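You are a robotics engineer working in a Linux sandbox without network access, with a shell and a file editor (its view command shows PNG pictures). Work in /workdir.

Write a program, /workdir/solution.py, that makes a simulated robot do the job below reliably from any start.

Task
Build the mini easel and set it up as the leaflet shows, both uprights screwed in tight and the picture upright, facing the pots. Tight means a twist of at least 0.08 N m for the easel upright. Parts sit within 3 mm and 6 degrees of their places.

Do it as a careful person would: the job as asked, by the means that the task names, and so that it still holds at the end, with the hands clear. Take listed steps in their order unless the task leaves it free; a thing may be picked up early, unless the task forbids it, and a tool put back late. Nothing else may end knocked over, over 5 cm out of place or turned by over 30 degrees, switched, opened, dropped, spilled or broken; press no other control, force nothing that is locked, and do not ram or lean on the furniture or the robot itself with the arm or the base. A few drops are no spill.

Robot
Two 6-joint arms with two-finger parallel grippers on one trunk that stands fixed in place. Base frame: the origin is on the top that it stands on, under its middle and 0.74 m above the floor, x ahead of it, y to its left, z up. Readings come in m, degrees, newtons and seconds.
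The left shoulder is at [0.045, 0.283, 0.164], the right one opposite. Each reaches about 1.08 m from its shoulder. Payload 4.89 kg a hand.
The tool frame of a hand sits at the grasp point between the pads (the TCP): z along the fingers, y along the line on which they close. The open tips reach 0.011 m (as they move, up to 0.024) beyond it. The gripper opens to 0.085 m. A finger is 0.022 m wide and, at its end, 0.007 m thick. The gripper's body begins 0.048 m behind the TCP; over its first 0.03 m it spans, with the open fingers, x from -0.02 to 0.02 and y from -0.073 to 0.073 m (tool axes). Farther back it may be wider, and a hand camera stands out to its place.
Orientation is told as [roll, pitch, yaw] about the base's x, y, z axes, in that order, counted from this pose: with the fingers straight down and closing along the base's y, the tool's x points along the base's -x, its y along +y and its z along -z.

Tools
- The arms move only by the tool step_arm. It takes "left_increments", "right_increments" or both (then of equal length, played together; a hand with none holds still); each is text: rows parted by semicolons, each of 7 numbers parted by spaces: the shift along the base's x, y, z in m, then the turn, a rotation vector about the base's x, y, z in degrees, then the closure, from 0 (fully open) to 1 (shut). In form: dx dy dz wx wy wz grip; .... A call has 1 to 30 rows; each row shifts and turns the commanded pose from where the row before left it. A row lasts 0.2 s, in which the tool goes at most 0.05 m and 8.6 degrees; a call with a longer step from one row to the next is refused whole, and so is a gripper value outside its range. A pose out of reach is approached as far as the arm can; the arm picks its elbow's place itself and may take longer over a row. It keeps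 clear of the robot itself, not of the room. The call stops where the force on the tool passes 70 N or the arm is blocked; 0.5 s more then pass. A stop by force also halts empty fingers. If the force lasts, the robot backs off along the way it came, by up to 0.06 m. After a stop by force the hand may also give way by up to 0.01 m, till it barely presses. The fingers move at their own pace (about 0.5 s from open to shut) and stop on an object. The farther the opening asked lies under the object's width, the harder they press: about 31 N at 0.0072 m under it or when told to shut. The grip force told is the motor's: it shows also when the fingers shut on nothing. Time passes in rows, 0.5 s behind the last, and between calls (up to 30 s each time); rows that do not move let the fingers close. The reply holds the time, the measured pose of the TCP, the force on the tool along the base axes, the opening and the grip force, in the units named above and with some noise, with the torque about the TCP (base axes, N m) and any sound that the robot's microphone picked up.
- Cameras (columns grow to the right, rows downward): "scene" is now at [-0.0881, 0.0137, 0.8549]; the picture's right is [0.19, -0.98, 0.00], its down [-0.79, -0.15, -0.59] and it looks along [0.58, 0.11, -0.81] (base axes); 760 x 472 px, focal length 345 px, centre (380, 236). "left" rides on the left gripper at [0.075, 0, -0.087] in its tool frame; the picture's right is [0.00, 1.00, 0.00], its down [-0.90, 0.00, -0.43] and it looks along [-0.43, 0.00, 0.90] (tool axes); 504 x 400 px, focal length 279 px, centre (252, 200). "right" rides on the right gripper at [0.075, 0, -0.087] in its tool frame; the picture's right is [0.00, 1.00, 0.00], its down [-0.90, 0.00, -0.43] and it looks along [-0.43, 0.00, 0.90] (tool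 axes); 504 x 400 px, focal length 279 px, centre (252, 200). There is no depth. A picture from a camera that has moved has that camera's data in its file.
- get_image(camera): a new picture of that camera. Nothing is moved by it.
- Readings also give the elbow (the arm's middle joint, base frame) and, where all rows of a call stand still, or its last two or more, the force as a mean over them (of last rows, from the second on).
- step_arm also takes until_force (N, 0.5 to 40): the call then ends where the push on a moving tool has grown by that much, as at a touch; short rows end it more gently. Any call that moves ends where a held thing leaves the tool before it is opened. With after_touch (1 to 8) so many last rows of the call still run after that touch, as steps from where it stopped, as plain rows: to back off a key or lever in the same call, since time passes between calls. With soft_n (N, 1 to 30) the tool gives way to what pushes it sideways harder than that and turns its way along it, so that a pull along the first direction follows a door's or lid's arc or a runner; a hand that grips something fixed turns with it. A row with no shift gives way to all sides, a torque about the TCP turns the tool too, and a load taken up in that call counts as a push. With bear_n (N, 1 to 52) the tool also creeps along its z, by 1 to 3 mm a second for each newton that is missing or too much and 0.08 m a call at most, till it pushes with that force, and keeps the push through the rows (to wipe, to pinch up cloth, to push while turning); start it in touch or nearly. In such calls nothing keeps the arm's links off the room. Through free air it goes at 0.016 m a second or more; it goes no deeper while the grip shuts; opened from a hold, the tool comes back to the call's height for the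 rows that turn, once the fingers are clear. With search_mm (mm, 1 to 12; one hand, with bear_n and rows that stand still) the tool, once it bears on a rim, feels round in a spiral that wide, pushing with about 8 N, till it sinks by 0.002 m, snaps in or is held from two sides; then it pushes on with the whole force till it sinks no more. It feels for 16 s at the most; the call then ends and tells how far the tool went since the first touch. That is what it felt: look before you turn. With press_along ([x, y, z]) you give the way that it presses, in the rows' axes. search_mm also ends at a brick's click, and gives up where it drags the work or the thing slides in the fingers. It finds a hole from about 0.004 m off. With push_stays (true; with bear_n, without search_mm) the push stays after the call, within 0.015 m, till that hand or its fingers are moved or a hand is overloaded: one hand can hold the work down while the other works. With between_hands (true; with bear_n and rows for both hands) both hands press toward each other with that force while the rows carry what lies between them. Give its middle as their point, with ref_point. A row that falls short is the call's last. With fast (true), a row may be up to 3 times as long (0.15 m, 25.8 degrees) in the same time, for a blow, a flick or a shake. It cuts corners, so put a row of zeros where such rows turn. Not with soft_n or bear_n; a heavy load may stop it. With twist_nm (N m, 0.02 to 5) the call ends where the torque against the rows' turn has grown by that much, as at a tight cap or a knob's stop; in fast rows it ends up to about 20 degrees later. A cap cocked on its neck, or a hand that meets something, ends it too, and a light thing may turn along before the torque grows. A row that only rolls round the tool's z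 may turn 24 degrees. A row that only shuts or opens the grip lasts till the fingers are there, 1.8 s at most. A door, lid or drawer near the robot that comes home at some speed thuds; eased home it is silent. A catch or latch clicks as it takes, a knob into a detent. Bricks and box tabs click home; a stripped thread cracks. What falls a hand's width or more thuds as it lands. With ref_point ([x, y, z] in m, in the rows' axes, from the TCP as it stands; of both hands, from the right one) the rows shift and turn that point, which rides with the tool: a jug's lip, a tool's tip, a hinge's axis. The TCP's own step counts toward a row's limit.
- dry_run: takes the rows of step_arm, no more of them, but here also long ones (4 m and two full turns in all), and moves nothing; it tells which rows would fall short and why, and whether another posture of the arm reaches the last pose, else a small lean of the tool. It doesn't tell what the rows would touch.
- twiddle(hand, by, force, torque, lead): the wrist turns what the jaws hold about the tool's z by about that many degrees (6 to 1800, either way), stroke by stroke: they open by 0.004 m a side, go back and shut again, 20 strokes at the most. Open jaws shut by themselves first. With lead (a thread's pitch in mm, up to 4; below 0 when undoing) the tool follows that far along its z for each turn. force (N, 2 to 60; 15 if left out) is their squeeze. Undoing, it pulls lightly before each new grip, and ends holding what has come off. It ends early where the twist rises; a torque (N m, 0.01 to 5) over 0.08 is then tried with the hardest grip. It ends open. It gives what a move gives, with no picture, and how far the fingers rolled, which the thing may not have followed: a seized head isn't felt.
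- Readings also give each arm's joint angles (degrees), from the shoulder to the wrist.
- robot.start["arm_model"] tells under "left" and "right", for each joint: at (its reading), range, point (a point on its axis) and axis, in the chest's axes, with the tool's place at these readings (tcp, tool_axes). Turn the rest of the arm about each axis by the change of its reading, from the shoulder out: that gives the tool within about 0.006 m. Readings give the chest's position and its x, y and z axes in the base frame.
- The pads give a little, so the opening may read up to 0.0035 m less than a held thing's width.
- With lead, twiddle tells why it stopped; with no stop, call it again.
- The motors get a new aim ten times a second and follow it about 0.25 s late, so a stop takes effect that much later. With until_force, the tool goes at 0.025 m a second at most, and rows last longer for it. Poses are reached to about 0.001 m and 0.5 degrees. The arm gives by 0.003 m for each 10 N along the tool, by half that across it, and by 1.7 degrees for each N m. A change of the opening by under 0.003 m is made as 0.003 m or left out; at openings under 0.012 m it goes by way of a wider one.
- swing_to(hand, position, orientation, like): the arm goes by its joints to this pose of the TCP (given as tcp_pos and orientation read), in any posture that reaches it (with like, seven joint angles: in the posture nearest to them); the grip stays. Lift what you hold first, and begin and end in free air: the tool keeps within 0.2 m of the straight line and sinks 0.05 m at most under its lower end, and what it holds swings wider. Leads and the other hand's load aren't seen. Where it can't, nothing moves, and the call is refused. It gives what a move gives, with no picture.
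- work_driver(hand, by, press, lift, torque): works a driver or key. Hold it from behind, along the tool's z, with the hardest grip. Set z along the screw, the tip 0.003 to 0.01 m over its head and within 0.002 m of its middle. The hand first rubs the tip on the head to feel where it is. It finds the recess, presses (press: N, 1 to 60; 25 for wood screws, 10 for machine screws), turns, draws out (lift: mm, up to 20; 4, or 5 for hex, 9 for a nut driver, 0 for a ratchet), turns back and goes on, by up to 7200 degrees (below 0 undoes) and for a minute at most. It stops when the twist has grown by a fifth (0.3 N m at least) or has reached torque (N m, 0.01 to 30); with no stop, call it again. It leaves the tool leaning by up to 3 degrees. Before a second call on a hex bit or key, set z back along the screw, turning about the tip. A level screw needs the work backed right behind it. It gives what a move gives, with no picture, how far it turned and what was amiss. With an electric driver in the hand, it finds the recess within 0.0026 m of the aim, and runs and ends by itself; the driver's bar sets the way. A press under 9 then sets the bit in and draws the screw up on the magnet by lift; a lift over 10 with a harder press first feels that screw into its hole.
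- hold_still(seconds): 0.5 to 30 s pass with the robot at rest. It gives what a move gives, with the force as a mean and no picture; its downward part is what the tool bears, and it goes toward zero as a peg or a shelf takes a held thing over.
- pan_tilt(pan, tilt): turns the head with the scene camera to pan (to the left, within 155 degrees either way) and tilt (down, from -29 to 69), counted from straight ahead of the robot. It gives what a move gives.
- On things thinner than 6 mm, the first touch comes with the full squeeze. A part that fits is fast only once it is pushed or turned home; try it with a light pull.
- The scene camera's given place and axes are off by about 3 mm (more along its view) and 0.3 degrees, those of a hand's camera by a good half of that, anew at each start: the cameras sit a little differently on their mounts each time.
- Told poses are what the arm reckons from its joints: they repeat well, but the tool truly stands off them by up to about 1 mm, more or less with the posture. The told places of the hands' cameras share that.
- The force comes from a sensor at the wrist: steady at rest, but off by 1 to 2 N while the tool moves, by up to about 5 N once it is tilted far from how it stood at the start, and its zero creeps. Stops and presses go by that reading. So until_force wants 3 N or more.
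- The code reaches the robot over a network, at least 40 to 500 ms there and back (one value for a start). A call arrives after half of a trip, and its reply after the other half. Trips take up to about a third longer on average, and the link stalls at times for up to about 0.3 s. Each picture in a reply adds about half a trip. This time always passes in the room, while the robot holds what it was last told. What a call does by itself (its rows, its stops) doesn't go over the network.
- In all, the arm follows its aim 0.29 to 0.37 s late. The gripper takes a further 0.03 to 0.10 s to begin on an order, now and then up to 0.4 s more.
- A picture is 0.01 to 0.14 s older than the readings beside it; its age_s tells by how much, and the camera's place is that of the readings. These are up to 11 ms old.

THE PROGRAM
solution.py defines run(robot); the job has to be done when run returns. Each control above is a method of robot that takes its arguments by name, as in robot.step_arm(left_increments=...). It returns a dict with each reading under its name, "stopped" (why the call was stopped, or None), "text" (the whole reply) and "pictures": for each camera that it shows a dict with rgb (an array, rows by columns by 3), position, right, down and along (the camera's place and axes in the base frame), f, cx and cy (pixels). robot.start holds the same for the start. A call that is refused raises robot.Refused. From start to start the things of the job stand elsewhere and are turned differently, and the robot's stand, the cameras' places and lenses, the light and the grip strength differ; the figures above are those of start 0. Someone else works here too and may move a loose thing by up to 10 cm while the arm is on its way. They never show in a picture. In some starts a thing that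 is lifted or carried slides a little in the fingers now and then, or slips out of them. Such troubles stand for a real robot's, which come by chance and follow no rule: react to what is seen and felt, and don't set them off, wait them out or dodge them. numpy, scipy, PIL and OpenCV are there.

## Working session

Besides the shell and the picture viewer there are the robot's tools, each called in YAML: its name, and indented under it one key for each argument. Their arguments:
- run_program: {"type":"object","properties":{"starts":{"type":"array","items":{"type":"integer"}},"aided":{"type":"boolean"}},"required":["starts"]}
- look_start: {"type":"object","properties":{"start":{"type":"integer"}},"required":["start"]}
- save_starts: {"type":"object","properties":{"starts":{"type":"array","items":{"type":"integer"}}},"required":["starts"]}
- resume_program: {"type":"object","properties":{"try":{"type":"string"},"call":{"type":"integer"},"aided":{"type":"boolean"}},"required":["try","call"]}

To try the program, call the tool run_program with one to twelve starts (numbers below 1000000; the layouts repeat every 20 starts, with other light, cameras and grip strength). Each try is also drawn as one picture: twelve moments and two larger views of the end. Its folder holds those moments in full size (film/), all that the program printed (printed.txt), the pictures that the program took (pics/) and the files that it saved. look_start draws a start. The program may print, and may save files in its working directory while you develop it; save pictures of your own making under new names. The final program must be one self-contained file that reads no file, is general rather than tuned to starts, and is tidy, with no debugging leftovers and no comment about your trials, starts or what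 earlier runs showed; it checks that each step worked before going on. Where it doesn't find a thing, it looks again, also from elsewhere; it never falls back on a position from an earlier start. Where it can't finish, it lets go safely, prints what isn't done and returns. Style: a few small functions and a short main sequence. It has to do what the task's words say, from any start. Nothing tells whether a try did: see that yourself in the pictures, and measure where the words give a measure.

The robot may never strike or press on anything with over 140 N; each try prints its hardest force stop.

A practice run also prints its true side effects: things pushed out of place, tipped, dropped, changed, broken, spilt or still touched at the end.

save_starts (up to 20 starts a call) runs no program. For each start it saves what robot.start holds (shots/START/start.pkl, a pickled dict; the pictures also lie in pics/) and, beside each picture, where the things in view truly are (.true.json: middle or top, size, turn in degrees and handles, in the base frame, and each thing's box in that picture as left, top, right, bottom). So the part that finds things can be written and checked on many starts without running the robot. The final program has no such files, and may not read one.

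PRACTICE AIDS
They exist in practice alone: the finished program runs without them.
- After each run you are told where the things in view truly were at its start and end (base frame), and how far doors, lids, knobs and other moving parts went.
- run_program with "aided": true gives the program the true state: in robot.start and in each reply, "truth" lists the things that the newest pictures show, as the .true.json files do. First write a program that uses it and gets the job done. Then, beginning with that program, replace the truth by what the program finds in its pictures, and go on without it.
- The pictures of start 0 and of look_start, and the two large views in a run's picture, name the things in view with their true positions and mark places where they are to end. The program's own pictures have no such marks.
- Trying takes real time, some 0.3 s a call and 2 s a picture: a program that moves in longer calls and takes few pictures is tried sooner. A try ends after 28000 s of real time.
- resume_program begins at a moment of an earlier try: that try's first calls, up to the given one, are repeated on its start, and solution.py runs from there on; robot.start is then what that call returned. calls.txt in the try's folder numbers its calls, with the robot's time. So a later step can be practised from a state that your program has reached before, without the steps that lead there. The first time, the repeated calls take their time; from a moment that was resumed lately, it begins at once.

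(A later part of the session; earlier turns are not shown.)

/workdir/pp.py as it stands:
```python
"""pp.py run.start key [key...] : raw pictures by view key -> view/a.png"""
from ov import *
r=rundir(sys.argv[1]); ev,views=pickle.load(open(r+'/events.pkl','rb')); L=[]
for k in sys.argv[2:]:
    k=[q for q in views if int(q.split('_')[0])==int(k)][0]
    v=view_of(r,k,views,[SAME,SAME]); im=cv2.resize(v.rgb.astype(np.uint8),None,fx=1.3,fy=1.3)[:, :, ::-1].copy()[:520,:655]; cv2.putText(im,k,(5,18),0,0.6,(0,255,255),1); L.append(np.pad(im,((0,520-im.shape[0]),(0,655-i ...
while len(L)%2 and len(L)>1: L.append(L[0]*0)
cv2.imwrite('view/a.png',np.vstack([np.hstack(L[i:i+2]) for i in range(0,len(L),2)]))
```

```bash
cd /workdir && cat src/f_bench.py
```

```text
# ---------------------------------------------------------------- finding things

class Bench:
    """The two arms, and all that is known of the table."""

    def __init__(self, robot):
        self.robot, self.arms = robot, (Arm(robot, 'left'), Arm(robot, 'right'))
        self.arms[0].other, self.arms[1].other = self.arms[::-1]
        self.parts, self.leaflet, self.fixtures = make_parts(), make_leaflet(), []
        self.base, self.seated, self.tones = self.parts['base'], [], {}

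    def things(self, *but):
        return [thing for thing in (self.leaflet, *self.parts.values(), *self.fixtures)
                if thing.pose is not None and thing not in but]

    def loose(self):
        held = [arm.held for arm in self.arms]
        return [thing for thing in (self.leaflet, *self.parts.values()) if thing not in self.seated + held]

    def holder(self, part):
        return next((arm for arm in self.arms if arm.held is part), None)

    def on_table(self, points):
        return (points[..., 0].max(-1) < 690) & (np.abs(points[..., 1] - self.edge - 600).max(-1) < 570)

    def arm_for(self, thing):
        return self.arms[int(thing.centre()[1] < 0)]

    def picture(self, arm=None):
        name = arm.name if arm else 'scene'
        view = View(self.robot.get_image(camera=name)['pictures'][name], self.arms, arm, self.tones.get(name))
        self.tones[name] = view.tone
        return view

    def go(self, arm, goals, margin=10, ghosts=()):
        """Takes the arm to the first of these poses that has room and a free way, and tells whether there was one.

        ghosts: things to come, for which the pose has to leave room too.
        """
        load = apply(arm.hold, arm.held.skin) if arm.held else None
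        roomy = (goal for goal in goals if arm.room(goal, [*self.things(arm.held), *ghosts], load=load)[0] > margin)
        return any(arm.travel(goal, self.things()) for goal in islice(roomy, 6))

    def park(self, arm, ghosts=()):
        """Takes the arm to a high place on its own side, from where it overlooks that half of the table."""
        if np.allclose(arm.pose, arm.home, atol=0.05) and arm.room(arm.pose, [*self.things(arm.held), *ghosts])[0] > 10:
            return
        places = [*product((480, 430), (330, 260, 190)), *product((560, 640, 720), (330, 420, 240))]
        if self.go(arm, [viewpoint((x, arm.side * y, 0), 470, 0, 12) for x, y in places], 15, ghosts):
            arm.home = arm.pose

    def reach(self, arm, goals, margin=10):
        """Like go, with the other arm out of the way first."""
        self.park(arm.other)
        if not self.go(arm, goals, margin):
            raise NoRoom('the %s arm has no free way' % arm.name)

    def reseat(self):
        for part in self.seated:
            part.pose = None if self.base.pose is None else self.place_of(part)

    def search(self, thing, views):
        """Finds a thing anywhere on the table or on the base, or leaves its pose None."""
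        best, spreads = (0, None), [FLAT] if thing in (self.base, self.leaflet) else [LEVEL, LOOSE]
        for thing.pose, match in (found for rest in thing.rests for found in spot(thing, rest, views, self.things(thing), self.edge)):
            support, score = refine(thing, views, self.things(), spreads, 12 + thing.radius / 20)
            if thing.on_decoy() or gaps(apply(thing.pose, thing.skin), 0, {self.base} & {*self.things(thing)}, table=False).min() < -8:
                continue
            if support > 0.6 and score + match > best[0]:
                best = score + match, thing.pose
            if support > 0.8 and match > 0.5:
                break
        thing.pose = best[1]

    def update(self, views, things):
        """Forgets those of the things that are not where they were, and searches for all that are missing."""
        for thing in things:
            if thing.pose is not None and (thing.on_decoy() or fit([thing], views, self.things(), FLAT, 4)[0] < 0.55):
                thing.pose = None
        self.reseat()
        for thing in things:
            if thing.pose is None:
                self.search(thing, views)
                self.reseat()

    def survey(self, *wanted):
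        """Looks over the table, and from other places as long as something is missing."""
        for arm in self.arms:
            self.park(arm)
        views = [self.picture(arm) for arm in (*self.arms, None)]
        self.update(views, self.loose())
        for (x, y), arm in product([(500, 100), (320, 350), (560, 480), (640, 200)], self.arms):
            if any(thing.pose is None for thing in self.loose()):
                self.park(arm.other)
                if self.go(arm, [viewpoint((x, arm.side * y, 0), 440, yaw, 12) for yaw in (0, 60, -60, 120, -120)]):
                    views = views[-5:] + [self.picture(arm), self.picture()]
                    self.update(views, [thing for thing in self.loose() if thing.pose is None])
        for thing in wanted:
            if thing.pose is None:
                thing.decoys = []
                self.search(thing, views)
            if thing.pose is None:
                raise Trouble('the %s is nowhere to be seen' % thing.name)

    def look(self, arm, thing, count):
        """Close pictures of a thing, from well apart directions."""
        centre, points, views = thing.centre(), apply(thing.pose, thing.skin[::5]), []
        tools = np.array([viewpoint(centre, distance + thing.radius, yaw, tilt)
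                          for distance in (150, 230) for yaw in range(0, 360, 30) for tilt in (-15, 40)])
        room = arm.room(tools, self.things(), beside=arm.other.home)
        tools, room = tools[room > 20], room[room > 20]
        if not len(tools):
            raise NoRoom('the %s arm cannot get a view of the %s' % (arm.name, thing.name))
        rays = (tools @ arm.eye)[:, :3, 3] - centre
        worth = [arm.sight(tool, points, self.things(thing)) for tool in tools] - norm(rays, axis=1) / 400 + room / 80
        worth -= arm.doubts(tools)
        rolls = arm_balls(arm.side, tools)[2]
        for _ in range(count):
            effort = np.abs(rolls - arm_balls(arm.side, arm.pose[None])[2]) + angle(tools[:, :3, 2], arm.pose[:3, 2])
            self.reach(arm, tools[np.argsort(effort / 500 - worth)[:8]])
            views.append(self.picture(arm))
            worth += np.minimum(angle(rays, views[-1].camera[:3, 3] - centre), 40) / 40
        return views

    def measure(self, part):
        """Measures a loose part from close by, and tells its ways of lying apart."""
        views, things, centre = self.look(self.arm_for(part), part, 3), self.things(), part.centre()
        starts = [part.pose] + [found for rest in part.rests for found, _ in spot(part, rest, views, self.things(part), self.edge)
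                                if norm(apply(found, [part.middle])[0, :2] - centre[:2]) < 20 + part.radius / 2]
        tries = []
        for rank, part.pose in enumerate(starts):
            refine(part, views, things, [LEVEL, LOOSE], 8)
            support, score = refine(part, views, things, [LEVEL, LOOSE], 2)
            sunk = np.clip(-gaps(apply(part.pose, part.corners), 0, self.things(part)).min(), 1.5, 8)
            tries.append((score - sunk / 50 - 0.03 * bool(rank), support, part.pose))
        _, support, part.pose = max(tries, key=lambda tried: tried[0])
        if support < 0.62:
            part.pose = None
            raise Trouble('the %s is not where it was' % part.name)
        part.pose = shift(z=max(0, -apply(part.pose, part.corners)[:, 2].min())) @ part.pose

    def find_again(self, part, arm, spread):
        """A last look at a part, from where the arm is."""
        view = self.picture(arm)
        for reach in (5, 2):
            support = fit([part], [view], self.things(), spread, reach)[0]
        if support < 0.6:
            raise Trouble('the %s has moved' % part.name)

    def measure_easel(self, views):
        group = [self.base] + [part for part in self.seated if 'upright' in part.name]
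        for reach in (6, 2):
            support = fit(group, views, self.things(*[arm.held for arm in self.arms]), FLAT, reach)[0]
            self.reseat()
        if support < 0.55:
            raise Trouble('the easel is not where it was')

    def measure_hold(self, arm, again=False):
        """Measures how the held thing sits in the fingers. Returns the picture, with that thing masked out."""
        view, thing, pivot = self.picture(arm), arm.held, arm.pose @ shift(z=10)
        best = fit([thing], [view], self.things(), np.array(GRIPPED) / 8, 2, pivot)[0] if again else 0, thing.pose
        for swing, sag in product((0, 9, -9, 18, -18), np.arange(0, thing.radius / 4, 8)):
            if best[0] < 0.92:
                thing.pose = pivot @ shift(*-sag * pivot[2, :3] * (1, 0, 1)) @ turn(Y, swing) @ shift(z=-10) @ arm.hold
                for reach in (6, 2):
                    support = fit([thing], [view], self.things(), GRIPPED, reach, pivot)[0]
                best = max(best, (support - (sag + abs(swing)) / 400, thing.pose), key=lambda tried: tried[0])
        if best[0] < 0.55:
            raise BadHold('the %s has moved in the fingers' % thing.name)
        thing.pose, arm.hold = best[1], inv(arm.pose) @ best[1]
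        view.free = view.without([thing], 4)
        return view

    def place_of(self, part):
        return self.base.pose @ shift(*STEPS[part.name][0])

    def confirm(self, part, arm):
        """Looks whether the part sits in its place, and counts it as built in if so."""
        for count in (2, 3):
            part.pose = self.place_of(part)
            views = self.look(arm, part, count)
            self.measure_easel(views)
            part.pose = self.place_of(part)
            for reach in (6, 2):
                support = fit([part], views, self.things(), (4, 4, 4, 1, 1, 1), reach)[0]
            if support < 0.72:
                part.pose = None
            elif norm(between(self.place_of(part), part.pose)[:3]) < 2.5:
                self.seated.append(part)
                self.reseat()
                return True
        return False

    def calibrate(self, arm):
        """Corrects the camera's mount by pictures of the base from three sides."""
        views = []
        for yaw in (90, -90, 170 * arm.side):
            self.reach(arm, [viewpoint(self.base.centre(), distance, yaw + off) for off in (0, 25, -25) for distance in (280, 340)])
            views.append(self.picture(arm))
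        refine(self.base, views, self.things(), [FLAT], 8)
        if fit([self.base], views, self.things(), FLAT, 4, calibrate=True)[0] < 0.7:
            arm.mount = SAME
            raise Trouble('the base is not where it was')

    def take_stock(self):
        """The first look: the leaflet and the table's edge, then all the parts and their boards."""
        view = self.picture()
        self.edge = table_edge(view)
        self.fixtures = make_room(self.edge)
        self.update([view], [self.leaflet, self.base, self.parts['canvas']])
        self.survey(self.leaflet, self.base)
        for name, board in make_boards().items():
            if self.parts[name].pose is not None:
                marker = self.parts[name].pose
                self.fixtures.append(board.at(shift(*marker[:2, 3]) @ turn(Z, heading(marker))))
```

```bash
cd /workdir && cat src/g_handle.py src/h_main.py
```

```text
# ---------------------------------------------------------------- handling things

LIFT, HOVER, UNFIT = 70 * Z, 28, -50


def ease(bench, arm, part, tools, way, opening, beside=None):
    """For each tool pose, how well the arm can come in from that far along the way (-inf where it cannot)."""
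    if not len(tools):
        return np.zeros(0)
    steps = np.array([shift(*way * share) for share in np.linspace(0, 1, int(norm(way) / 30) + 2)])
    beside = arm.other.home if beside is None else beside
    room = arm.room(steps[:, None] @ tools, bench.things(part), opening, beside=beside, snug=True)
    room = room.reshape(len(steps), -1).min(0)
    strain = 0.04 * angle(tools[:, :3, 2], -Z) + 0.01 * np.abs(arm_balls(arm.side, tools)[2])
    return np.where(room > 0, np.minimum(room, 18) - strain - 12 * arm.doubts(tools), -np.inf)


def placings(bench, arm, part, hold, width):
    """The tool poses that put the part, held so, in its place from above, and how well each goes (-inf if not at all)."""
    tools = bench.place_of(part) @ part.twins @ inv(hold)
    tools = tools[tools[:, 2, 2] < -0.25]
    return tools, ease(bench, arm, part, tools, (STEPS[part.name][1] + HOVER) * Z, width + 14)


def holds(bench, part):
    """Each arm with each grasp and its width, and how well the part can be built in so (below UNFIT if not at all)."""
    return [(arm, tool, width, placings(bench, arm, part, inv(tool), width)[1].max(initial=3 * UNFIT) - rank / 2)
            for arm, (rank, (tool, width)) in product(bench.arms, enumerate(part.grasps))]


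def picks(bench, part, where, choices):
    """The ways to take the part from that pose, the best first, as (score, arm, grasp, width, opening)."""
    found = []
    for (arm, tool, width, placing), spare in product(choices, (18, 10)):
        grasps = (part.twins @ tool)[(where @ part.twins @ tool)[:, 2, 2] < -0.25]
        scores = ease(bench, arm, part, where @ grasps, LIFT, width + spare)
        if scores.max(initial=-np.inf) > -np.inf:
            score = placing + scores.max() + spare / 2 + arm.side * np.clip(where[1, 3] / 50, -4, 4)
            found.append((score, arm, grasps[scores.argmax()], width, width + spare))
    return sorted(found, key=lambda pick: -pick[0])


def meetings(bench, giver, part, hold, opening, choices):
    """Yields tool poses that offer the part so that the other hand gets a grasp fit to build it in, with that grasp and its width."""
    taker, options = giver.other, []
    for (arm, tool, width, placing), twin in product(choices, part.twins[::max(1, len(part.twins) // 8)]):
        grip, hand = hold @ twin @ tool, hand_balls(round(width + 20))
        points = apply(grip @ np.array([SAME, shift(z=-30)]), hand[:, :3])
        if arm is taker and placing > UNFIT and gaps(points, hand[:, 3], [hand_at(SAME, opening + 24)], table=False).min() > 6:
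            options.append((placing, axes(Z - grip[:3, 2] + grip[:3, 3] / 1000, -Z - grip[:3, 2] + X / 20), tool, width))
    places = product((0, 35, -35), (0, 30, -30), (580, 520, 640), (80, 0))
    for (pitch, yaw, x, y), (_, frame, tool, width) in product(places, sorted(options, key=lambda option: -option[0])[:12]):
        offer = shift(x, giver.side * y, 370) @ turn(Z, yaw) @ turn(Y, pitch) @ axes(-giver.side * Y, Z) @ inv(frame)
        if giver.room(offer, bench.things(part), opening, apply(hold, part.skin), taker.home)[0] > 15:
            tools = offer @ hold @ part.twins @ tool
            room = taker.room(tools[:, None] @ np.array([SAME, shift(z=-60)]), bench.things(part), width + 20, beside=offer)
            room = room.reshape(-1, 2).min(1)
            scores = np.where(room > 6, np.minimum(room, 18) - 0.01 * np.abs(arm_balls(taker.side, tools)[2]), -np.inf)
            if scores.max() > -np.inf:
                yield offer, part.twins[scores.argmax()] @ tool, width


def close_in(arm, thing, tool, width, way):
    """From the start of the way in: feels its way to the thing and grips it."""
    start, goal = arm.pose, thing.pose @ tool
    near = shift(*unit(way) * 12) @ goal
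    arm.line(shift(*way * 0.7) @ goal)
    arm.play(np.concatenate([glide(arm.pose, near), glide(near, goal, pace=3)]), until_force=7)
    if norm(arm.pose[:3, 3] - goal[:3, 3]) < 4 and arm.take(thing, width):
        return
    arm.fingers(width + 18)
    arm.line(start, 15)
    raise Trouble('the fingers missed the %s' % thing.name)


def dislodge(bench, part):
    """With shut fingers, pushes a part that cannot be gripped where it lies toward free room."""
    points, centre, options = apply(part.pose, part.skin), part.centre() * (1, 1, 0), []
    for arm, way, level in product(bench.arms, circle(1, 12), np.arange(4, points[:, 2].max() - 3, 4)):
        touched = points[(points[:, 2] > level) & (np.abs((points - centre) @ np.cross(Z, way)) < 15)]
        room = gaps(points + 40 * way, 0, bench.things(part), table=False)
        if len(touched) and room.min() > -3 and bench.on_table(points + 40 * way):
            start = centre + way * (((touched - centre) @ way).min() - 22) + (level + finger_tip(0)) * Z
            tools = np.array([axes(-Z, facing, start) for facing in (way, -way)])
            scores = np.minimum(*[ease(bench, arm, part, tools, path, 0) for path in (LIFT, 62 * way)])
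            if scores.max() > -np.inf:
                options.append((room.mean() + (scores.max() - level) / 4, arm, tools[scores.argmax()], way))
    for _, arm, tool, way in sorted(options, key=lambda option: -option[0])[:6]:
        arm.width = 0
        bench.park(arm.other)
        if bench.go(arm, [shift(*LIFT) @ tool], 0):
            if not arm.line(tool, 5, until_force=7):
                arm.line(shift(*62 * way) @ tool, 5, until_force=10)
            arm.line(shift(*LIFT - 6 * way) @ arm.pose, 15)
            part.pose = None
            return


def fetch(bench, part):
    """Measures a loose part, or a like one that is better placed, and picks it up."""
    if part.pose is None:
        bench.survey(part)
    choices = holds(bench, part)
    alike = [other for other in bench.loose() if other.solids is part.solids and other.pose is not None]
    if len(alike) > 1:
        best = max(alike, key=lambda other: max([pick[0] for pick in picks(bench, other, other.pose, choices)], default=-np.inf))
        part.pose, best.pose = best.pose, part.pose
    part.decoys.append(part.centre())
    bench.measure(part)
    ways = picks(bench, part, part.pose, choices)
    leading = (way for way in ways if way[0] > UNFIT or next(meetings(bench, way[1], part, inv(way[2]), way[3], choices), None))
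    for _, arm, tool, width, arm.width in chain(leading, ways[:8]):
        bench.park(arm.other)
        if bench.go(arm, [shift(*LIFT) @ part.pose @ tool], 0):
            bench.find_again(part, arm, FLAT)
            close_in(arm, part, tool, width, LIFT)
            part.decoys = []
            arm.line(shift(*LIFT) @ arm.pose, 15)
            return
    dislodge(bench, part)
    raise NoRoom('no grasp of the %s has room' % part.name)


def hand_over(bench, giver, part):
    """Passes the part to the other hand, which takes it so that it can be built in."""
    taker = giver.other
    for offer, tool, width in islice(meetings(bench, giver, part, giver.hold, giver.opening, holds(bench, part)), 6):
        bench.park(taker)
        if not bench.go(giver, [offer]):
            continue
        bench.measure_hold(giver)
        way, taker.width = -60 * (part.pose @ tool)[:3, 2], width + 20
        if bench.go(taker, [shift(*way) @ part.pose @ tool], 4):
            bench.find_again(part, taker, (3, 3, 3, 0.3, 0.3, 0.3))
            close_in(taker, part, tool, width, way)
            giver.release(24)
            giver.line(giver.pose @ shift(z=-70), 20)
            return
    raise BadHold('the %s cannot be built in as it is held' % part.name)


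def aims(bench, arm, part, guess):
    """Brings the held part over its place. Yields the tool pose that should put it home, then others, each after a new look."""
    height, seat = STEPS[part.name][1], inv(bench.base.pose) @ guess @ arm.hold

    def home():
        return bench.base.pose @ seat @ inv(arm.hold)

    def blur(tool):
        """How badly the base shows from there, and how much of the part has the base behind it."""
        base, eye = bench.base, (tool @ arm.eye)[:3, 3]
        behind = base.solids[0].hides(base.pose, eye, eye + 10 * (apply(tool @ arm.hold, part.skin) - eye))
        top = apply(base.pose, base.skin[base.skin[:, 2] == BASE_TOP][::4] + Z)
        return round(behind.mean() - arm.sight(tool, top, bench.things()), 1)

    aside = [shift(*step + (height + rise) * Z) @ home() for rise in (50, 120) for step in (*circle(110, 8), *circle(170, 8))]
    bench.reach(arm, sorted(aside, key=blur))
    first = bench.measure_hold(arm)
    bench.measure_easel([first])
    bench.reach(arm, [shift(z=height + HOVER) @ home()], 0)
    for offset in [0 * X, 0 * X, *circle(1.5, 6)]:
        bench.measure_easel([first, bench.measure_hold(arm, again=True)])
        yield shift(*offset) @ home()
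        arm.line(shift(z=height + HOVER + home()[2, 3] - arm.pose[2, 3]) @ arm.pose, 15)
    raise BadHold('the %s does not go home' % part.name)


def lower(arm, home, height):
    """Lowers the held part until it meets something, gently at both ends. Returns how far it is from home."""
    for level, pace in ((height - 10, 3), (8, 20), (-3, 2)):
        if level < arm.pose[2, 3] - home[2, 3] - 3 and arm.line(shift(z=level) @ home, pace, until_force=8):
            break
    return arm.pose[2, 3] - home[2, 3]


def build_in(bench, arm, part):
    """Puts the held part in its place and lets go."""
    height = STEPS[part.name][1]
    tools, scores = placings(bench, arm, part, arm.hold, arm.opening)
    for home in aims(bench, arm, part, tools[scores.argmax()]):
        try:
            if not arm.settle(shift(z=height + 6) @ home) or lower(arm, home, height) > 4.5:
                continue
        except Slipped:
            print('the %s slipped over its place' % part.name)
        arm.held = None
        arm.fingers(arm.grip_width + 14)
        arm.line(shift(z=height + 40) @ home, 20)
        return


def touch(arm, home):
    """Sets the stud down from over this pose, and returns the height at which the tool comes to rest."""
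    arm.settle(shift(z=STUD_LENGTH + 4) @ home)
    arm.line(home, 1.5, until_force=4)
    arm.play([arm.pose] * 4, bear_n=4)
    return arm.pose[2, 3]


def screw_in(bench, arm, rod):
    """Feels for the socket, where the stud sinks deeper than on the wood beside it, and screws the rod in until it is tight."""
    tools, scores = placings(bench, arm, rod, arm.hold, 16)
    miss = np.abs(arm_balls(arm.side, tools)[2] + 120) + 360 * (scores == -np.inf)
    for home in aims(bench, arm, rod, tools[miss.argmin()]):
        surface = touch(arm, shift(*-10 * bench.base.pose[:3, 1]) @ home)
        arm.line(shift(z=9) @ arm.pose, 10)
        if touch(arm, home) < surface - 0.8:
            break
    arm.held = None
    arm.play([arm.pose @ turn(Z, 8 * row) for row in range(1, 31)], bear_n=4)
    arm.width = 30
    for _ in range(3):
        reply = arm.call('twiddle', hand=arm.name, by=1080, lead=PITCH, torque=0.12)
        tight = 'twist' in str(reply['stopped'])
        if tight:
            break
    else:
        arm.take(rod, 16)
    arm.line(shift(z=60) @ arm.pose, 15)
    if not tight:
        raise Trouble('the %s does not get tight' % rod.name)


def install(bench, part):
    """One step of the leaflet, from wherever the part is now."""
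    if not bench.holder(part):
        maybe_home = part.pose is None or norm(between(bench.place_of(part), part.pose)[:3]) < 10
        if maybe_home and bench.confirm(part, bench.arm_for(bench.base)):
            return
        fetch(bench, part)
    arm = bench.holder(part)
    if placings(bench, arm, part, arm.hold, arm.opening)[1].max(initial=-np.inf) == -np.inf:
        hand_over(bench, arm, part)
        arm = arm.other
    (screw_in if 'upright' in part.name else build_in)(bench, arm, part)
    if not bench.confirm(part, arm):
        raise Trouble('the %s is not in its place' % part.name)


def free_places(bench, part):
    """Poses in which the part could rest on the bare table, from the middle outward."""
    spots = [np.array([x, y, 0]) for x in range(360, 660, 35) for y in np.arange(80, 1130, 35) + bench.edge]
    for rest, place in product(part.rests, sorted(spots, key=lambda spot: norm(spot - (550, part.centre()[1] / 2, 0)))):
        middle = apply(rest, [part.middle])[0] * (1, 1, 0) + apply(rest, part.corners)[:, 2].min() * Z
        yaws = [0] if len(part.twins) > 2 and rest[2, 2] > 0.9 else range(0, 360, 30)
        poses = np.array([shift(*place) @ turn(Z, yaw) @ shift(*-middle) @ rest for yaw in yaws])
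        points = apply(poses, part.skin)
        yield from poses[bench.on_table(points) & (gaps(points, 0, bench.things(part), table=False).min(1) > 15)]


def set_down(bench, arm):
    """Stands what the arm holds on a free spot, if possible on one from where it can be taken and built in."""
    part, options = arm.held, []
    choices = [choice for choice in holds(bench, part) if choice[3] > UNFIT]
    for place in free_places(bench, part):
        tools = place @ part.twins @ inv(arm.hold)
        tools = tools[tools[:, 2, 2] < -0.3]
        scores = ease(bench, arm, part, tools, LIFT, arm.opening + 14)
        if scores.max(initial=0) > 0:
            later = [pick[0] for pick in picks(bench, part, place, choices)]
            options.append((min(scores.max(), 8) + max(later, default=UNFIT) - len(options) / 3, tools[scores.argmax()]))
            if len(options) > (8 if later else 60):
                break
    bench.reach(arm, [shift(*LIFT) @ tool for _, tool in sorted(options, key=lambda option: -option[0])], 0)
    lower(arm, shift(*-LIFT) @ arm.pose, 15)
    arm.release()
    arm.line(shift(*LIFT) @ arm.pose, 20)


def grip_leaflet(bench, goal):
    """Takes the leaflet by its upper edge, so that the arm has room all the way to the goal. Returns the arm."""
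    leaflet, options = bench.leaflet, []
    stations = glide(leaflet.pose, goal, pace=30)
    ghosts = [leaflet.at(frame) for frame in (leaflet.pose, stations[len(stations) // 2], goal)]
    for arm, (tool, width) in product(bench.arms, leaflet.grasps):
        way = -60 * (leaflet.pose @ tool)[:3, 2]
        scores = [ease(bench, arm, leaflet, (frame @ tool)[None], way, 40)[0] for frame in (leaflet.pose, goal)]
        scores += [3 * gaps(*arm_balls(arm.side, (ghost.pose @ tool)[None])[:2], [ghost]).min() for ghost in ghosts]
        if min(scores) > 0:
            options.append((min(scores) - abs(tool[0, 3]) / 50, arm, tool, width, way))
    for _, arm, tool, width, way in sorted(options, key=lambda option: -option[0]):
        arm.width = 40
        bench.park(arm.other, ghosts)
        if bench.go(arm, [shift(*way) @ leaflet.pose @ tool], 0):
            close_in(arm, leaflet, tool, width, way)
            return arm
    raise NoRoom('the leaflet cannot be taken hold of')


def slide_leaflet(bench, goal):
    """Slides the leaflet's stand over the table to the goal."""
    leaflet = bench.leaflet
    bench.survey(leaflet)
    arm = grip_leaflet(bench, goal)
    try:
        arm.line(goal @ inv(arm.hold), 10)
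    finally:
        arm.release(36)
        arm.line(arm.pose @ shift(z=-60), 15)
    bench.park(arm)
    bench.update([bench.picture()], [leaflet])
    if leaflet.pose is None or norm(between(leaflet.pose, goal) * (1, 1, 0, 0, 0, 2)) > 25:
        raise Trouble('the leaflet is not where it should be')


# ---------------------------------------------------------------- the job

def persist(bench, step, *arguments, tries=10):
    """Does a step, and after a mishap takes a new look at the table and tries again."""
    trouble = None
    for attempt in range(tries):
        try:
            if trouble:
                bench.survey(bench.base)
                if isinstance(trouble, BadHold) or attempt % 3 == 0:
                    empty_hands(bench)
            return step(*arguments)
        except Trouble as mishap:
            trouble = mishap
            print('%s: %s' % (step.__name__, trouble))
            for arm in bench.arms:
                if arm.pose is not arm.home and not isinstance(trouble, Slipped):
                    arm.mishaps.append(arm.pose)
    raise trouble


def empty_hands(bench):
    for arm in bench.arms:
        if arm.held:
            set_down(bench, arm)


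def cramped(bench):
    """Whether the leaflet keeps an arm from reaching out over its side of the table."""
    return any(arm.room(shift(520, arm.side * 450, 100) @ DOWN, [bench.leaflet])[0] < 0 for arm in bench.arms)


def build(bench):
    """Follows the leaflet, which is slid out of the arms' way meanwhile if need be."""
    leaflet_place, moved = bench.leaflet.pose, cramped(bench)
    if moved:
        persist(bench, slide_leaflet, bench, shift(max(leaflet_place[0, 3], 200)) @ turn(Z, 90))
    try:
        for arm in bench.arms:
            persist(bench, bench.calibrate, arm)
        for name in STEPS:
            persist(bench, install, bench, bench.parts[name])
    finally:
        persist(bench, empty_hands, bench)
        if moved:
            persist(bench, slide_leaflet, bench, leaflet_place)
        for arm in bench.arms:
            persist(bench, bench.park, arm)


def run(robot):
    bench = Bench(robot)
    try:
        for arm in bench.arms:
            arm.unfold()
        persist(bench, bench.take_stock)
        build(bench)
        print('The easel is built.')
    except Trouble as trouble:
        missing = [name for name in STEPS if bench.parts[name] not in bench.seated]
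        print('Gave up, because %s. Not in place: %s.' % (trouble, ', '.join(missing) or 'the leaflet or the hands'))
```

```bash
cd /workdir && cat src/x_debug.py st.py t32.py tm.py lg.sh ov.py mk.sh mk2.sh; ls runs | tail -15; df -h /workdir | tail -1
```

```text
# ================================================================ development wrapper
import pickle, sys, time, traceback
_log = open('log.txt', 'w'); _events = []; _state = {'n': 0, 't': 0, 'truth': [], 'bench': None}
np.set_printoptions(precision=1, suppress=True, linewidth=200)
def _say(*a): _log.write('%3d %6.1f ' % (_state['n'], _state['t']) + ' '.join(map(str, a)) + '\n'); _log.flush()
def _show(T): return 'None' if T is None else '(%.1f %.1f %.1f) y%.1f l%.1f' % (*T[:3, 3], heading(T), angle(T[:3, 2], Z))
class _Robot:
    def __init__(s, r): s.r, s.start, s.Refused = r, r.start, r.Refused
    def __getattr__(s, name):
        def call(**k):
            _state['n'] += 1
            try: rep = getattr(s.r, name)(**k)
            except s.Refused as e: _say('REFUSED', name, e); raise
            _state['t'] = rep.get('time', _state['t'])
            if name == 'get_image': _state['truth'] = rep.get('truth') or []; _say('pic', k['camera']); return rep
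            a = k.get('hand') or ('left' if 'left_increments' in k else 'right' if 'right_increments' in k else None)
            extra = [l for l in rep['text'].split('\n') if not l.startswith(('time', 'left_', 'right_', 'chest', 'head pan', 'left joints', 'right joints'))]
            f = sys._getframe(1); chain = []
            while f and len(chain) < 7: chain.append(f.f_code.co_name); f = f.f_back
            who = '<'.join(c for c in chain if c not in ('call', 'play', 'persist', 'run', '_run', 'install', 'go', 'wrapped', 'travel', 'reach'))[:34]
            extra = [l for l in extra if not l.startswith('stopped in row')] + (['STOP ' + rep['stopped'][:60]] if rep.get('stopped') else [])
            for h in ([a] if a else ['left', 'right']):
                _say(name[:4], h[0], who, len(k.get(h + '_increments', '').split(';')), {q: v for q, v in k.items() if 'incr' not in q and q != 'hand'} or '',
                     1000 * np.array(rep[h + '_tcp_pos']), np.array(rep[h + '_orientation']), 'F', np.array(rep[h + '_wrist_force']), 'op %.1f' % (1000 * rep[h + '_opening']), ' | '.join(extra).replace('; the commanded pose is now the measured one', '')[:200])
            return rep
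        return call
def _snapshot():
    b = _state['bench']
    return {t.name + ('' if t.name != 'board' else str(i)): t.pose for i, t in enumerate(b.things())}
_fit = fit
def fit(group, views, things, spread, reach=12, pivot=None, calibrate=False):
    before = group[0].pose
    r = _fit(group, views, things, spread, reach, pivot, calibrate)
    t = group[0]; key = {'canvas': 'posy'}.get(t.name, t.name.split()[0])
    near = [1000 * np.array(u['centre']) for u in _state['truth'] if key in u['name'] and 'board' not in u['name']]
    err = min((t.centre() - c for c in near), key=norm) if near else ''
    who = sys._getframe(1).f_code.co_name
    if who != 'refine': _say('  fit', who, t.name, [v.key for v in views], '%.2f %.2f' % r, _show(t.pose), 'moved', between(before, t.pose), 'err', err, as_step(views[0].arm.mount) if calibrate else '')
    _events.append(dict(n=_state['n'], who=who, name=t.name, views=[v.key for v in views], before=before, after=t.pose, r=r, poses=_snapshot(), mounts=[a.mount for a in _state['bench'].arms], spread=spread, reach=reach, pivot=pivot))
    return r
_refine = refine
def refine(thing, views, things, spreads, reach):
    r = _refine(thing, views, things, spreads, reach); key = {'canvas': 'posy'}.get(thing.name, thing.name.split()[0])
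    near = [1000 * np.array(u['centre']) for u in _state['truth'] if key in u['name'] and 'board' not in u['name']]
    _say('  refine', thing.name, [v.key for v in views], '%.2f %.2f' % r, _show(thing.pose), 'mark %.2f' % mark_seen(thing, views), 'err', min((thing.centre() - c for c in near), key=norm) if near else '')
    _events.append(dict(n=_state['n'], who='refined', name=thing.name, views=[v.key for v in views], after=thing.pose, r=r, poses=_snapshot(), mounts=[a.mount for a in _state['bench'].arms]))
    return r
_spot = spot
def spot(thing, rest, *a):
    for r in _spot(thing, rest, *a): _say('  spot', thing.name, '%.2f' % r[1], _show(r[0])); yield r
_picture = Bench.picture; _views = {}
def _pic(self, arm=None):
    _state['bench'] = self
    v = _picture(self, arm); v.key = '%03d_%s' % (_state['n'], arm.name if arm else 'scene')
    _views[v.key] = dict(tools=[a.pose for a in self.arms], openings=[a.opening for a in self.arms], tone=v.tone, held=[a.held and a.held.name for a in self.arms], poses=_snapshot())
    return v
Bench.picture = _pic
_init = Trouble.__init__
def _trouble(self, *a): _say('TROUBLE', *a); _init(self, *a)
Trouble.__init__ = _trouble
_run = run
def run(robot):
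    t0 = time.process_time()
    try: _run(_Robot(robot))
    except Exception: traceback.print_exc(file=_log); _log.flush(); print('CRASH', traceback.format_exc()[-300:])
    pickle.dump((_events, _views), open('events.pkl', 'wb'))
    print('calls', _state['n'], 'time', _state['t'], 'cpu %.0f' % (time.process_time() - t0))
"""a Bench in the state of a logged event"""
from ov import *
import mock
def state(run,n=None):
    r=rundir(run); ev,views=pickle.load(open(r+'/events.pkl','rb'))
    e=[e for e in ev if n is None or e['n']<=n][-1]
    b=Bench(mock.Mock(int(run.split('.')[1])%20)); P=e['poses']
    for k,t in b.parts.items(): t.pose=P.get(k)
    b.leaflet.pose=P['leaflet']; b.edge=P['bar'][1,3]; b.fixtures=make_room(b.edge)
    for t,k in zip(make_boards().values(),[k for k in P if 'board' in k]): t.pose=P[k]; b.fixtures.append(t)
    for a in b.arms: a.pose=a.home=viewpoint((480,a.side*330,0),470,0,12)
    return b,r,views,e
def why(bench,arm,part,tool,way,opening):
    steps=np.array([shift(*way*s) for s in np.linspace(0,1,int(norm(way)/30)+2)]); tools=steps@tool
    r={t.name:arm.room(tools,[t],opening,beside=shift(0,-arm.side*900,600)@DOWN,snug=True).min() for t in bench.things(part)}
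    r['none']=arm.room(tools,[],opening,beside=arm.other.home,snug=True).min()-0.01
    k=sorted(r,key=r.get)[:2]; return ' '.join('%s %.0f'%(a,r[a]) for a in k)
def explain(bench,part):
    print(part.name,show(part.pose))
    for arm in bench.arms:
        for tool,width in part.grasps:
            pk=part.pose@part.twins@tool
            rp=[arm.room(np.array([shift(*LIFT*s) for s in np.linspace(0,1,4)])@t,bench.things(part),width+10,beside=arm.other.home,snug=True).min() for t in pk]
            print(arm.name,'tilt %.0f'%angle(tool[:3,2],-Z),'| pick',why(bench,arm,part,pk[np.argmax(rp)],LIFT,width+10))
"""replay of search: t32.py run.start call name"""
from st import *
run,n,name=sys.argv[1],int(sys.argv[2]),sys.argv[3]
b,r,views,e=state(run,n); ev=pickle.load(open(r+'/events.pkl','rb'))[0]
V=[view_of(r,k,views,e['mounts']) for k in e['views']]; p=b.parts[name]; R=S.refine; print(e['views'])
def rf(thing,*a):
    s=show(thing.pose); o=R(thing,*a); print(s,'->',show(thing.pose),'%.2f %.2f'%o); return o
S.refine=rf; b.search(p,V); print(show(p.pose) if p.pose is not None else None)
"""replays Bench.measure on logged close views: tm.py run.start ... [name]"""
from st import *
import time
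names=[a for a in sys.argv[1:] if a[0].isalpha()]
for run in [a for a in sys.argv[1:] if a[0].isdigit()]:
    r=rundir(run); ev,views=pickle.load(open(r+'/events.pkl','rb')); done=set()
    for i,e in enumerate(ev):
        if e['who']=='refined' and not any('scene' in k for k in e['views']) and e['name']!='base' and e['n'] not in done and (not names or any(n in e['name'] for n in names)):
            done.add(e['n']); b=state(run,e['n'])[0]; p=b.parts[e['name']]
            for k,t in b.parts.items(): t.pose=views[e['views'][-1]]['poses'].get(k)
            V=[view_of(r,k,views,e['mounts']) for k in e['views']]; b.look=lambda *a:V; R=S.refine; log=[]
            def rf(thing,v,t,s,reach):
                o=R(thing,v,t,s,reach)
                if reach==2: log.append((o[1],o[0],angle(thing.pose[:3,2],Z)))
                return o
            S.refine=rf; t0=time.time()
            try: b.measure(p); res=show(p.pose)
            except Trouble as x: res=str(x)
            S.refine=R
            print(run,e['n'],p.name,res,'| was %.2f |'%e['r'][0],' '.join('%.2f/%.2f@%.0f'%l for l in log),'%.1fs'%(time.time()-t0),flush=True)
#!/bin/bash
# lg.sh run start [from [to]]
f=$(printf "/workdir/runs/%03d_start%s/log.txt" $1 $2)
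awk -v a=${3:-0} -v b=${4:-99999} '($1+0>=a && $1+0<=b) || !($1 ~ /^[0-9]+$/)' $f | grep -v -e ' spot ' -e 'fit update' -e ' pic ' | sed -e 's/  */ /g' -e 's/\[ /[/g' | cut -c1-${W:-200}
"""ov.py run:n[:name] ...  overlays of the last fit made at call n"""
import sys
from dv2 import *
def world(poses):
    P=make_parts(); P['leaflet']=make_leaflet()
    for k,t in P.items(): t.pose=poses.get(k)
    return P
def rundir(r): return r if '/' in r else glob.glob('runs/%03d_start%s'%(int(r.split('.')[0]),r.split('.')[1]))[0]
def view_of(r,key,views,mounts,cover=False):
    d=views[key]; arms=[FakeArm('left'),FakeArm('right')]
    for a,t,o,m in zip(arms,d['tools'],d['openings'],mounts): a.pose,a.opening,a.mount=t,o,m
    arm={'left':arms[0],'right':arms[1]}.get(key.split('_')[1])
    files=[f for f in sorted(glob.glob(r+'/pics/*.png'),key=lambda f:int(f.split('/')[-1].split('_')[0])) if not f.split('/')[-1].startswith('000_')]
    files=files[len(files)-len(views):]; f=files[list(views).index(key)]; assert f.endswith(key.split('_')[1]+'.png'),(f,key)
    v=View(pic(f),arms,arm,d['tone']); v.key=r.split('start')[1]+' '+key; v.info=d; return v
def crop(view,things,th,size=300):
    px=view.project(apply(th.pose,th.corners))[0].clip(0,view.free.shape[::-1]); c=(px.min(0)+px.max(0))/2; h=(px.max(0)-px.min(0)).max()/2+25
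    sc=max(1,min(8,round(size/h)))
    im=draw(view,things,sc,True,True,[th]); im=np.pad(im,((1500,1500),(1500,1500),(0,0))); x,y=(c*sc+1500).astype(int); k=int(h*sc)
    im=cv2.resize(im[y-k:y+k,x-k:x+k],(2*size,2*size),interpolation=cv2.INTER_AREA); cv2.putText(im,view.key+' '+th.name,(5,18),0,0.6,(0,255,255),1); return im
if __name__=='__main__':
    L=[]; zoom='-z' in sys.argv; every='-a' in sys.argv
    for a in [a for a in sys.argv[1:] if a[0]!='-']:
        r,n,*name=a.split(':'); r=rundir(r); ev,views=pickle.load(open(r+'/events.pkl','rb'))
        es=[e for e in ev if e['n']==int(n) and (not name or name[0] in e['name'])]
        e=es[-1] if es else dict(views=[k for k in views if int(k.split('_')[0])==int(n)],name=None,mounts=[SAME,SAME])
        P=world(e['poses'] if es else views[e['views'][0]]['poses'])
        for k in e['views'][-3:]:
            v=view_of(r,k,views,e['mounts']); T=list(P.values())
            L.append(crop(v,T,P[e['name']],250) if zoom else draw(v,T,1.5 if 'scene' not in k else 1,True,True,None if every or not es else [P[e['name']]]))
    grid(L,min(len(L),3 if zoom else 2))
#!/bin/bash
cd /workdir; ./lib.sh; if [ "$1" = final ]; then cp lib.py solution.py; else cat lib.py src/x_debug.py $1 > solution.py; fi; python -m py_compile solution.py
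#!/bin/bash
# mock on the given layouts (default all), two at a time
cd /workdir; ./lib.sh; L=${@:-$(seq 0 19)}; rm -f view/m_*.txt
echo $L | tr ' ' '\n' | OMP_NUM_THREADS=1 OPENBLAS_NUM_THREADS=1 xargs -P2 -I{} sh -c 'python3 mock.py $MOCK {} > view/m_{}.txt 2>&1'
for n in $L; do uniq -c view/m_$n.txt | sed 's/^ *1 //' | cut -c1-220; done
027_start57
027_start58
027_start59
028_start200
028_start201
028_start202
028_start203
028_start204
028_start205
028_start206
028_start207
028_start208
028_start209
028_start210
028_start211
/dev/vda        252G  4.5G   77G   6% /
```

```bash
cd /workdir && W=220 ./lg.sh 028 203 0 40
```

```text
./lg.sh: line 3: printf: 028: invalid octal number
awk: fatal: cannot open file `/workdir/runs/002_start203/log.txt' for reading: No such file or directory
```

```bash
cd /workdir && grep -n -i -e canvas -e ' pic ' runs/028_start203/log.txt | head -50 | cut -c1-200; python3 pp.py 28.203 1 4 5 6
```

```text
1:  1    0.0 pic scene
6:  1    0.0   spot canvas 0.61 (707.5 -510.0 7.0) y90.0 l0.0
7:  1    0.0   refine canvas ['001_scene'] 0.51 1.10 (711.7 -511.0 8.6) y89.6 l0.0 mark 0.50 err 
8:  1    0.0   spot canvas 0.55 (707.5 -467.5 7.0) y90.0 l0.0
9:  1    0.0   refine canvas ['001_scene'] 0.59 1.21 (711.8 -468.4 8.7) y90.0 l0.0 mark 0.50 err 
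10:  1    0.0   spot canvas 0.51 (710.0 -552.5 7.0) y90.0 l0.0
11:  1    0.0   refine canvas ['001_scene'] 0.56 1.18 (712.5 -553.3 8.0) y89.3 l0.0 mark 0.50 err 
12:  1    0.0   spot canvas 0.45 (397.9 321.8 15.5) y72.7 l90.0
13:  1    0.0   refine canvas ['001_scene'] 0.31 0.81 (397.8 322.8 15.2) y71.2 l90.0 mark 0.50 err 
14:  1    0.0   spot canvas 0.44 (390.4 240.7 15.5) y107.3 l90.0
15:  1    0.0   refine canvas ['001_scene'] 0.46 0.97 (389.9 243.0 17.7) y106.3 l92.0 mark 0.50 err 
16:  1    0.0   spot canvas 0.39 (410.7 371.7 15.5) y65.8 l90.0
17:  1    0.0   refine canvas ['001_scene'] 0.23 0.67 (412.5 373.2 15.9) y64.6 l90.0 mark 0.50 err 
18:  1    0.0   spot canvas 0.45 (522.1 283.2 15.5) y72.7 l90.0
19:  1    0.0   refine canvas ['001_scene'] 0.31 0.81 (520.8 280.9 15.2) y71.2 l90.0 mark 0.50 err 
20:  1    0.0   spot canvas 0.44 (514.6 279.3 15.5) y107.3 l90.0
21:  1    0.0   refine canvas ['001_scene'] 0.46 0.97 (514.6 279.3 13.2) y106.3 l88.0 mark 0.50 err 
22:  1    0.0   spot canvas 0.39 (529.3 318.3 15.5) y65.8 l90.0
23:  1    0.0   refine canvas ['001_scene'] 0.23 0.67 (530.0 317.6 15.9) y64.6 l90.0 mark 0.50 err 
24:  1    0.0   spot canvas 0.62 (710.0 -507.5 26.0) y90.0 l0.0
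25:  1    0.0   refine canvas ['001_scene'] 0.58 1.20 (703.1 -507.8 23.7) y91.7 l0.0 mark 0.50 err 
26:  1    0.0   spot canvas 0.58 (710.0 -550.0 26.0) y90.0 l0.0
27:  1    0.0   refine canvas ['001_scene'] 0.48 1.06 (705.5 -549.4 24.4) y93.2 l0.0 mark 0.50 err 
28:  1    0.0   spot canvas 0.56 (710.0 -465.0 26.0) y90.0 l0.0
29:  1    0.0   refine canvas ['001_scene'] 0.55 1.16 (701.9 -465.1 23.3) y89.9 l0.0 mark 0.50 err 
30:  1    0.0   spot canvas 0.44 (382.9 309.3 34.5) y72.7 l90.0
31:  1    0.0   refine canvas ['001_scene'] 0.33 0.82 (383.4 310.9 34.4) y71.2 l90.0 mark 0.50 err 
32:  1    0.0   spot canvas 0.43 (371.1 235.8 34.5) y100.4 l90.0
33:  1    0.0   refine canvas ['001_scene'] 0.44 0.93 (368.8 237.3 38.6) y102.0 l94.4 mark 0.50 err 
34:  1    0.0   spot canvas 0.39 (398.2 359.2 34.5) y65.8 l90.0
35:  1    0.0   refine canvas ['001_scene'] 0.31 0.80 (399.6 361.1 34.6) y64.0 l90.0 mark 0.50 err 
36:  1    0.0   spot canvas 0.44 (507.1 270.7 34.5) y72.7 l90.0
37:  1    0.0   refine canvas ['001_scene'] 0.33 0.82 (506.5 269.0 34.4) y71.2 l90.0 mark 0.50 err 
38:  1    0.0   spot canvas 0.43 (498.9 259.2 34.5) y100.4 l90.0
39:  1    0.0   refine canvas ['001_scene'] 0.44 0.93 (495.5 264.6 28.6) y102.0 l85.6 mark 0.50 err 
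40:  1    0.0   spot canvas 0.39 (516.8 305.8 34.5) y65.8 l90.0
41:  1    0.0   refine canvas ['001_scene'] 0.31 0.80 (516.4 304.0 34.6) y64.0 l90.0 mark 0.50 err 
44:  4    9.3 pic left
45:  5    9.3 pic right
46:  6    9.3 pic scene
49:  6    9.3   spot canvas 0.61 (710.0 -527.5 7.0) y90.0 l0.0
50:  6    9.3   refine canvas ['004_left', '005_right', '006_scene'] 0.55 1.15 (714.7 -531.4 8.1) y88.1 l0.0 mark 0.50 err 
51:  6    9.3   spot canvas 0.57 (710.0 -485.0 7.0) y90.0 l0.0
52:  6    9.3   refine canvas ['004_left', '005_right', '006_scene'] 0.47 1.03 (716.9 -484.1 7.1) y89.3 l0.0 mark 0.50 err 
53:  6    9.3   spot canvas 0.56 (710.0 -570.0 7.0) y90.0 l0.0
54:  6    9.3   refine canvas ['004_left', '005_right', '006_scene'] 0.37 0.82 (714.2 -573.5 7.9) y86.5 l3.7 mark 0.50 err 
55:  6    9.3   spot canvas 0.33 (370.0 247.5 15.5) y90.0 l90.0
56:  6    9.3   refine canvas ['004_left', '005_right', '006_scene'] 0.43 0.98 (371.4 239.5 12.3) y90.1 l90.0 mark 0.50 err 
57:  6    9.3   spot canvas 0.31 (370.0 290.0 15.5) y90.0 l90.0
58:  6    9.3   refine canvas ['004_left', '005_right', '006_scene'] 0.34 0.84 (371.3 290.7 12.3) y90.1 l90.0 mark 0.50 err 
```

View /workdir/view/a.png

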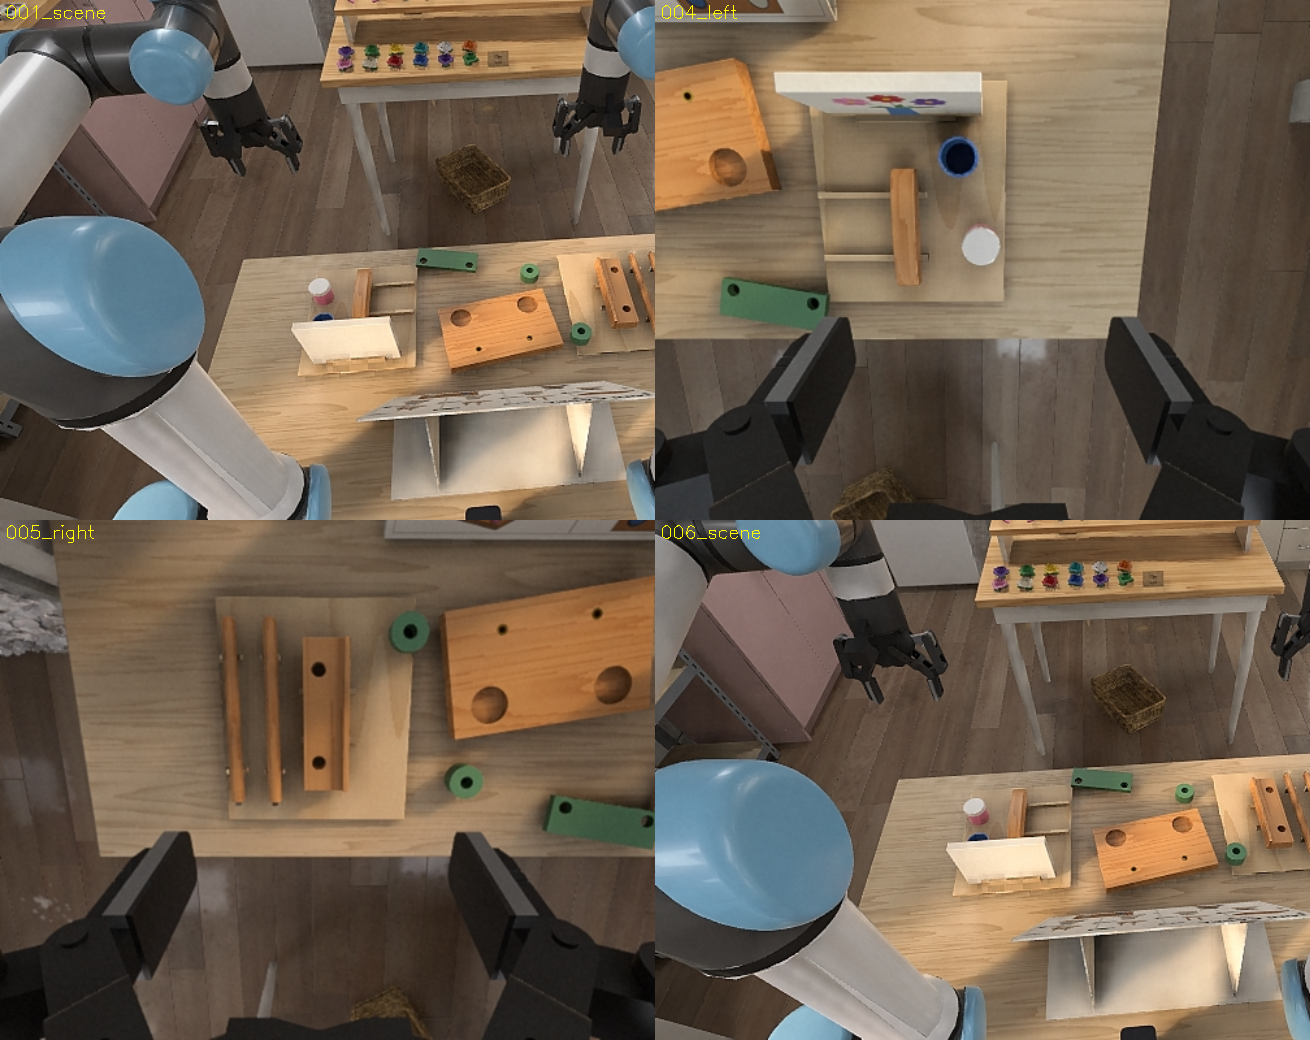

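```bash
cd /workdir && cat t31.py; cat dv2.py | head -60; ls shots | tr '\n' ' '; ls runs | tr '\n' ' '; ls runs/028_start203
```

```text
from st import *
import json
for r in sorted(glob.glob('runs/02[37]*')):
    run='%d.%s'%(int(r[5:8]),r.split('start')[1]); ev,views=pickle.load(open(r+'/events.pkl','rb'))
    es=[e for e in ev if e['name']=='tub' and e['who']=='refined']; e=es[0]; b=state(run,e['n'])[0]
    true=[1000*np.array(t['centre']) for t in layout(int(run.split('.')[1])) if 'tub' in t['name']]
    V=[view_of(r,k,views,e['mounts']) for k in e['views']]; p=b.parts['tub']; out=[]
    for S.LID in (0.15,):
        out.append(' '.join('%.2f%s'%(m,'*' if true and norm(f[:2,3]-true[0][:2])<20 else '') for f,m in spot(p,p.rests[0],V,b.things(p),b.edge)))
    print(run,' | '.join(out))
import json,glob,pickle,cv2,numpy as np,re
import lib as S
from lib import *
np.set_printoptions(precision=2,suppress=True,linewidth=150)
CAM=pose(np.column_stack([[0,1,0],unit(np.array([-0.9,0,-0.43])),unit(np.array([-0.43,0,0.9]))]),(75,0,-87))
class FakeArm:
    def __init__(s,name): s.name=name; s.side=1 if name=='left' else -1; s.mount=np.eye(4); s.opening=85; s.pose=None
    balls=Arm.balls
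def pic(f):
    d=json.load(open(f[:-4]+'.json')); d['rgb']=cv2.imread(f)[:,:,::-1].copy(); return d
def load_run(r,openings={}):
    arms={n:FakeArm(n) for n in ('left','right')}
    fs=sorted(glob.glob(r+'/pics/*.png')); out={}
    for n in arms: arms[n].pose=camera_pose(pic(r+f'/pics/000_{n}.png'))@inv(CAM)
    for f in fs:
        k=f.split('/')[-1][:-4]; n=k.split('_')[1]; d=pic(f)
        if n in arms: arms[n].pose=camera_pose(d)@inv(CAM); arms[n].opening=openings.get(int(k[:3]),85)
        v=View(d,list(arms.values()),arms.get(n)); v.key=k; v.tool=arms[n].pose if n in arms else None; out[k]=v
    return out,arms
def layout(n):
    T=[]
    for f in sorted(glob.glob(f'shots/{n%20}/pics/*.true.json')):
        for t in json.load(open(f))['things']:
            if not any(u['name']==t['name'] and u['centre']==t['centre'] for u in T): T.append(t)
    return T
exec(open('/workdir/dvdraw.py').read())
0 1 10 11 12 120 13 14 140 15 16 160 17 18 19 2 3 4 40 5 6 60 61 62 63 64 65 66 67 68 69 7 70 71 72 73 74 8 80 9 002_start1 003_start1 004_start12 005_start4 006_start4 007_start4 008_start4 009_start4 010_start4 011_start4 012_start4 013_start100 013_start101 013_start102 013_start103 013_start104 013_start106 014_start100 014_start105 015_start0 015_start11 015_start13 015_start4 016_start0 016_start13 016_start4 017_start13 018_start0 018_start13 018_start4 019_start0 019_start5 020_start20 020_start21 020_start22 020_start23 020_start25 020_start26 020_start27 020_start28 020_start29 020_start30 020_start33 020_start38 021_start21 021_start22 021_start23 021_start25 021_start26 021_start27 021_start28 021_start34 022_start34 023_start40 023_start41 023_start42 023_start43 023_start44 023_start45 023_start46 023_start47 023_start48 023_start49 023_start50 023_start51 025_start40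 026_start40 027_start40 027_start46 027_start52 027_start53 027_start54 027_start55 027_start56 027_start57 027_start58 027_start59 028_start200 028_start201 028_start202 028_start203 028_start204 028_start205 028_start206 028_start207 028_start208 028_start209 028_start210 028_start211 calls.txt
events.pkl
film
film.png
log.txt
pics
printed.txt
solution.py
```

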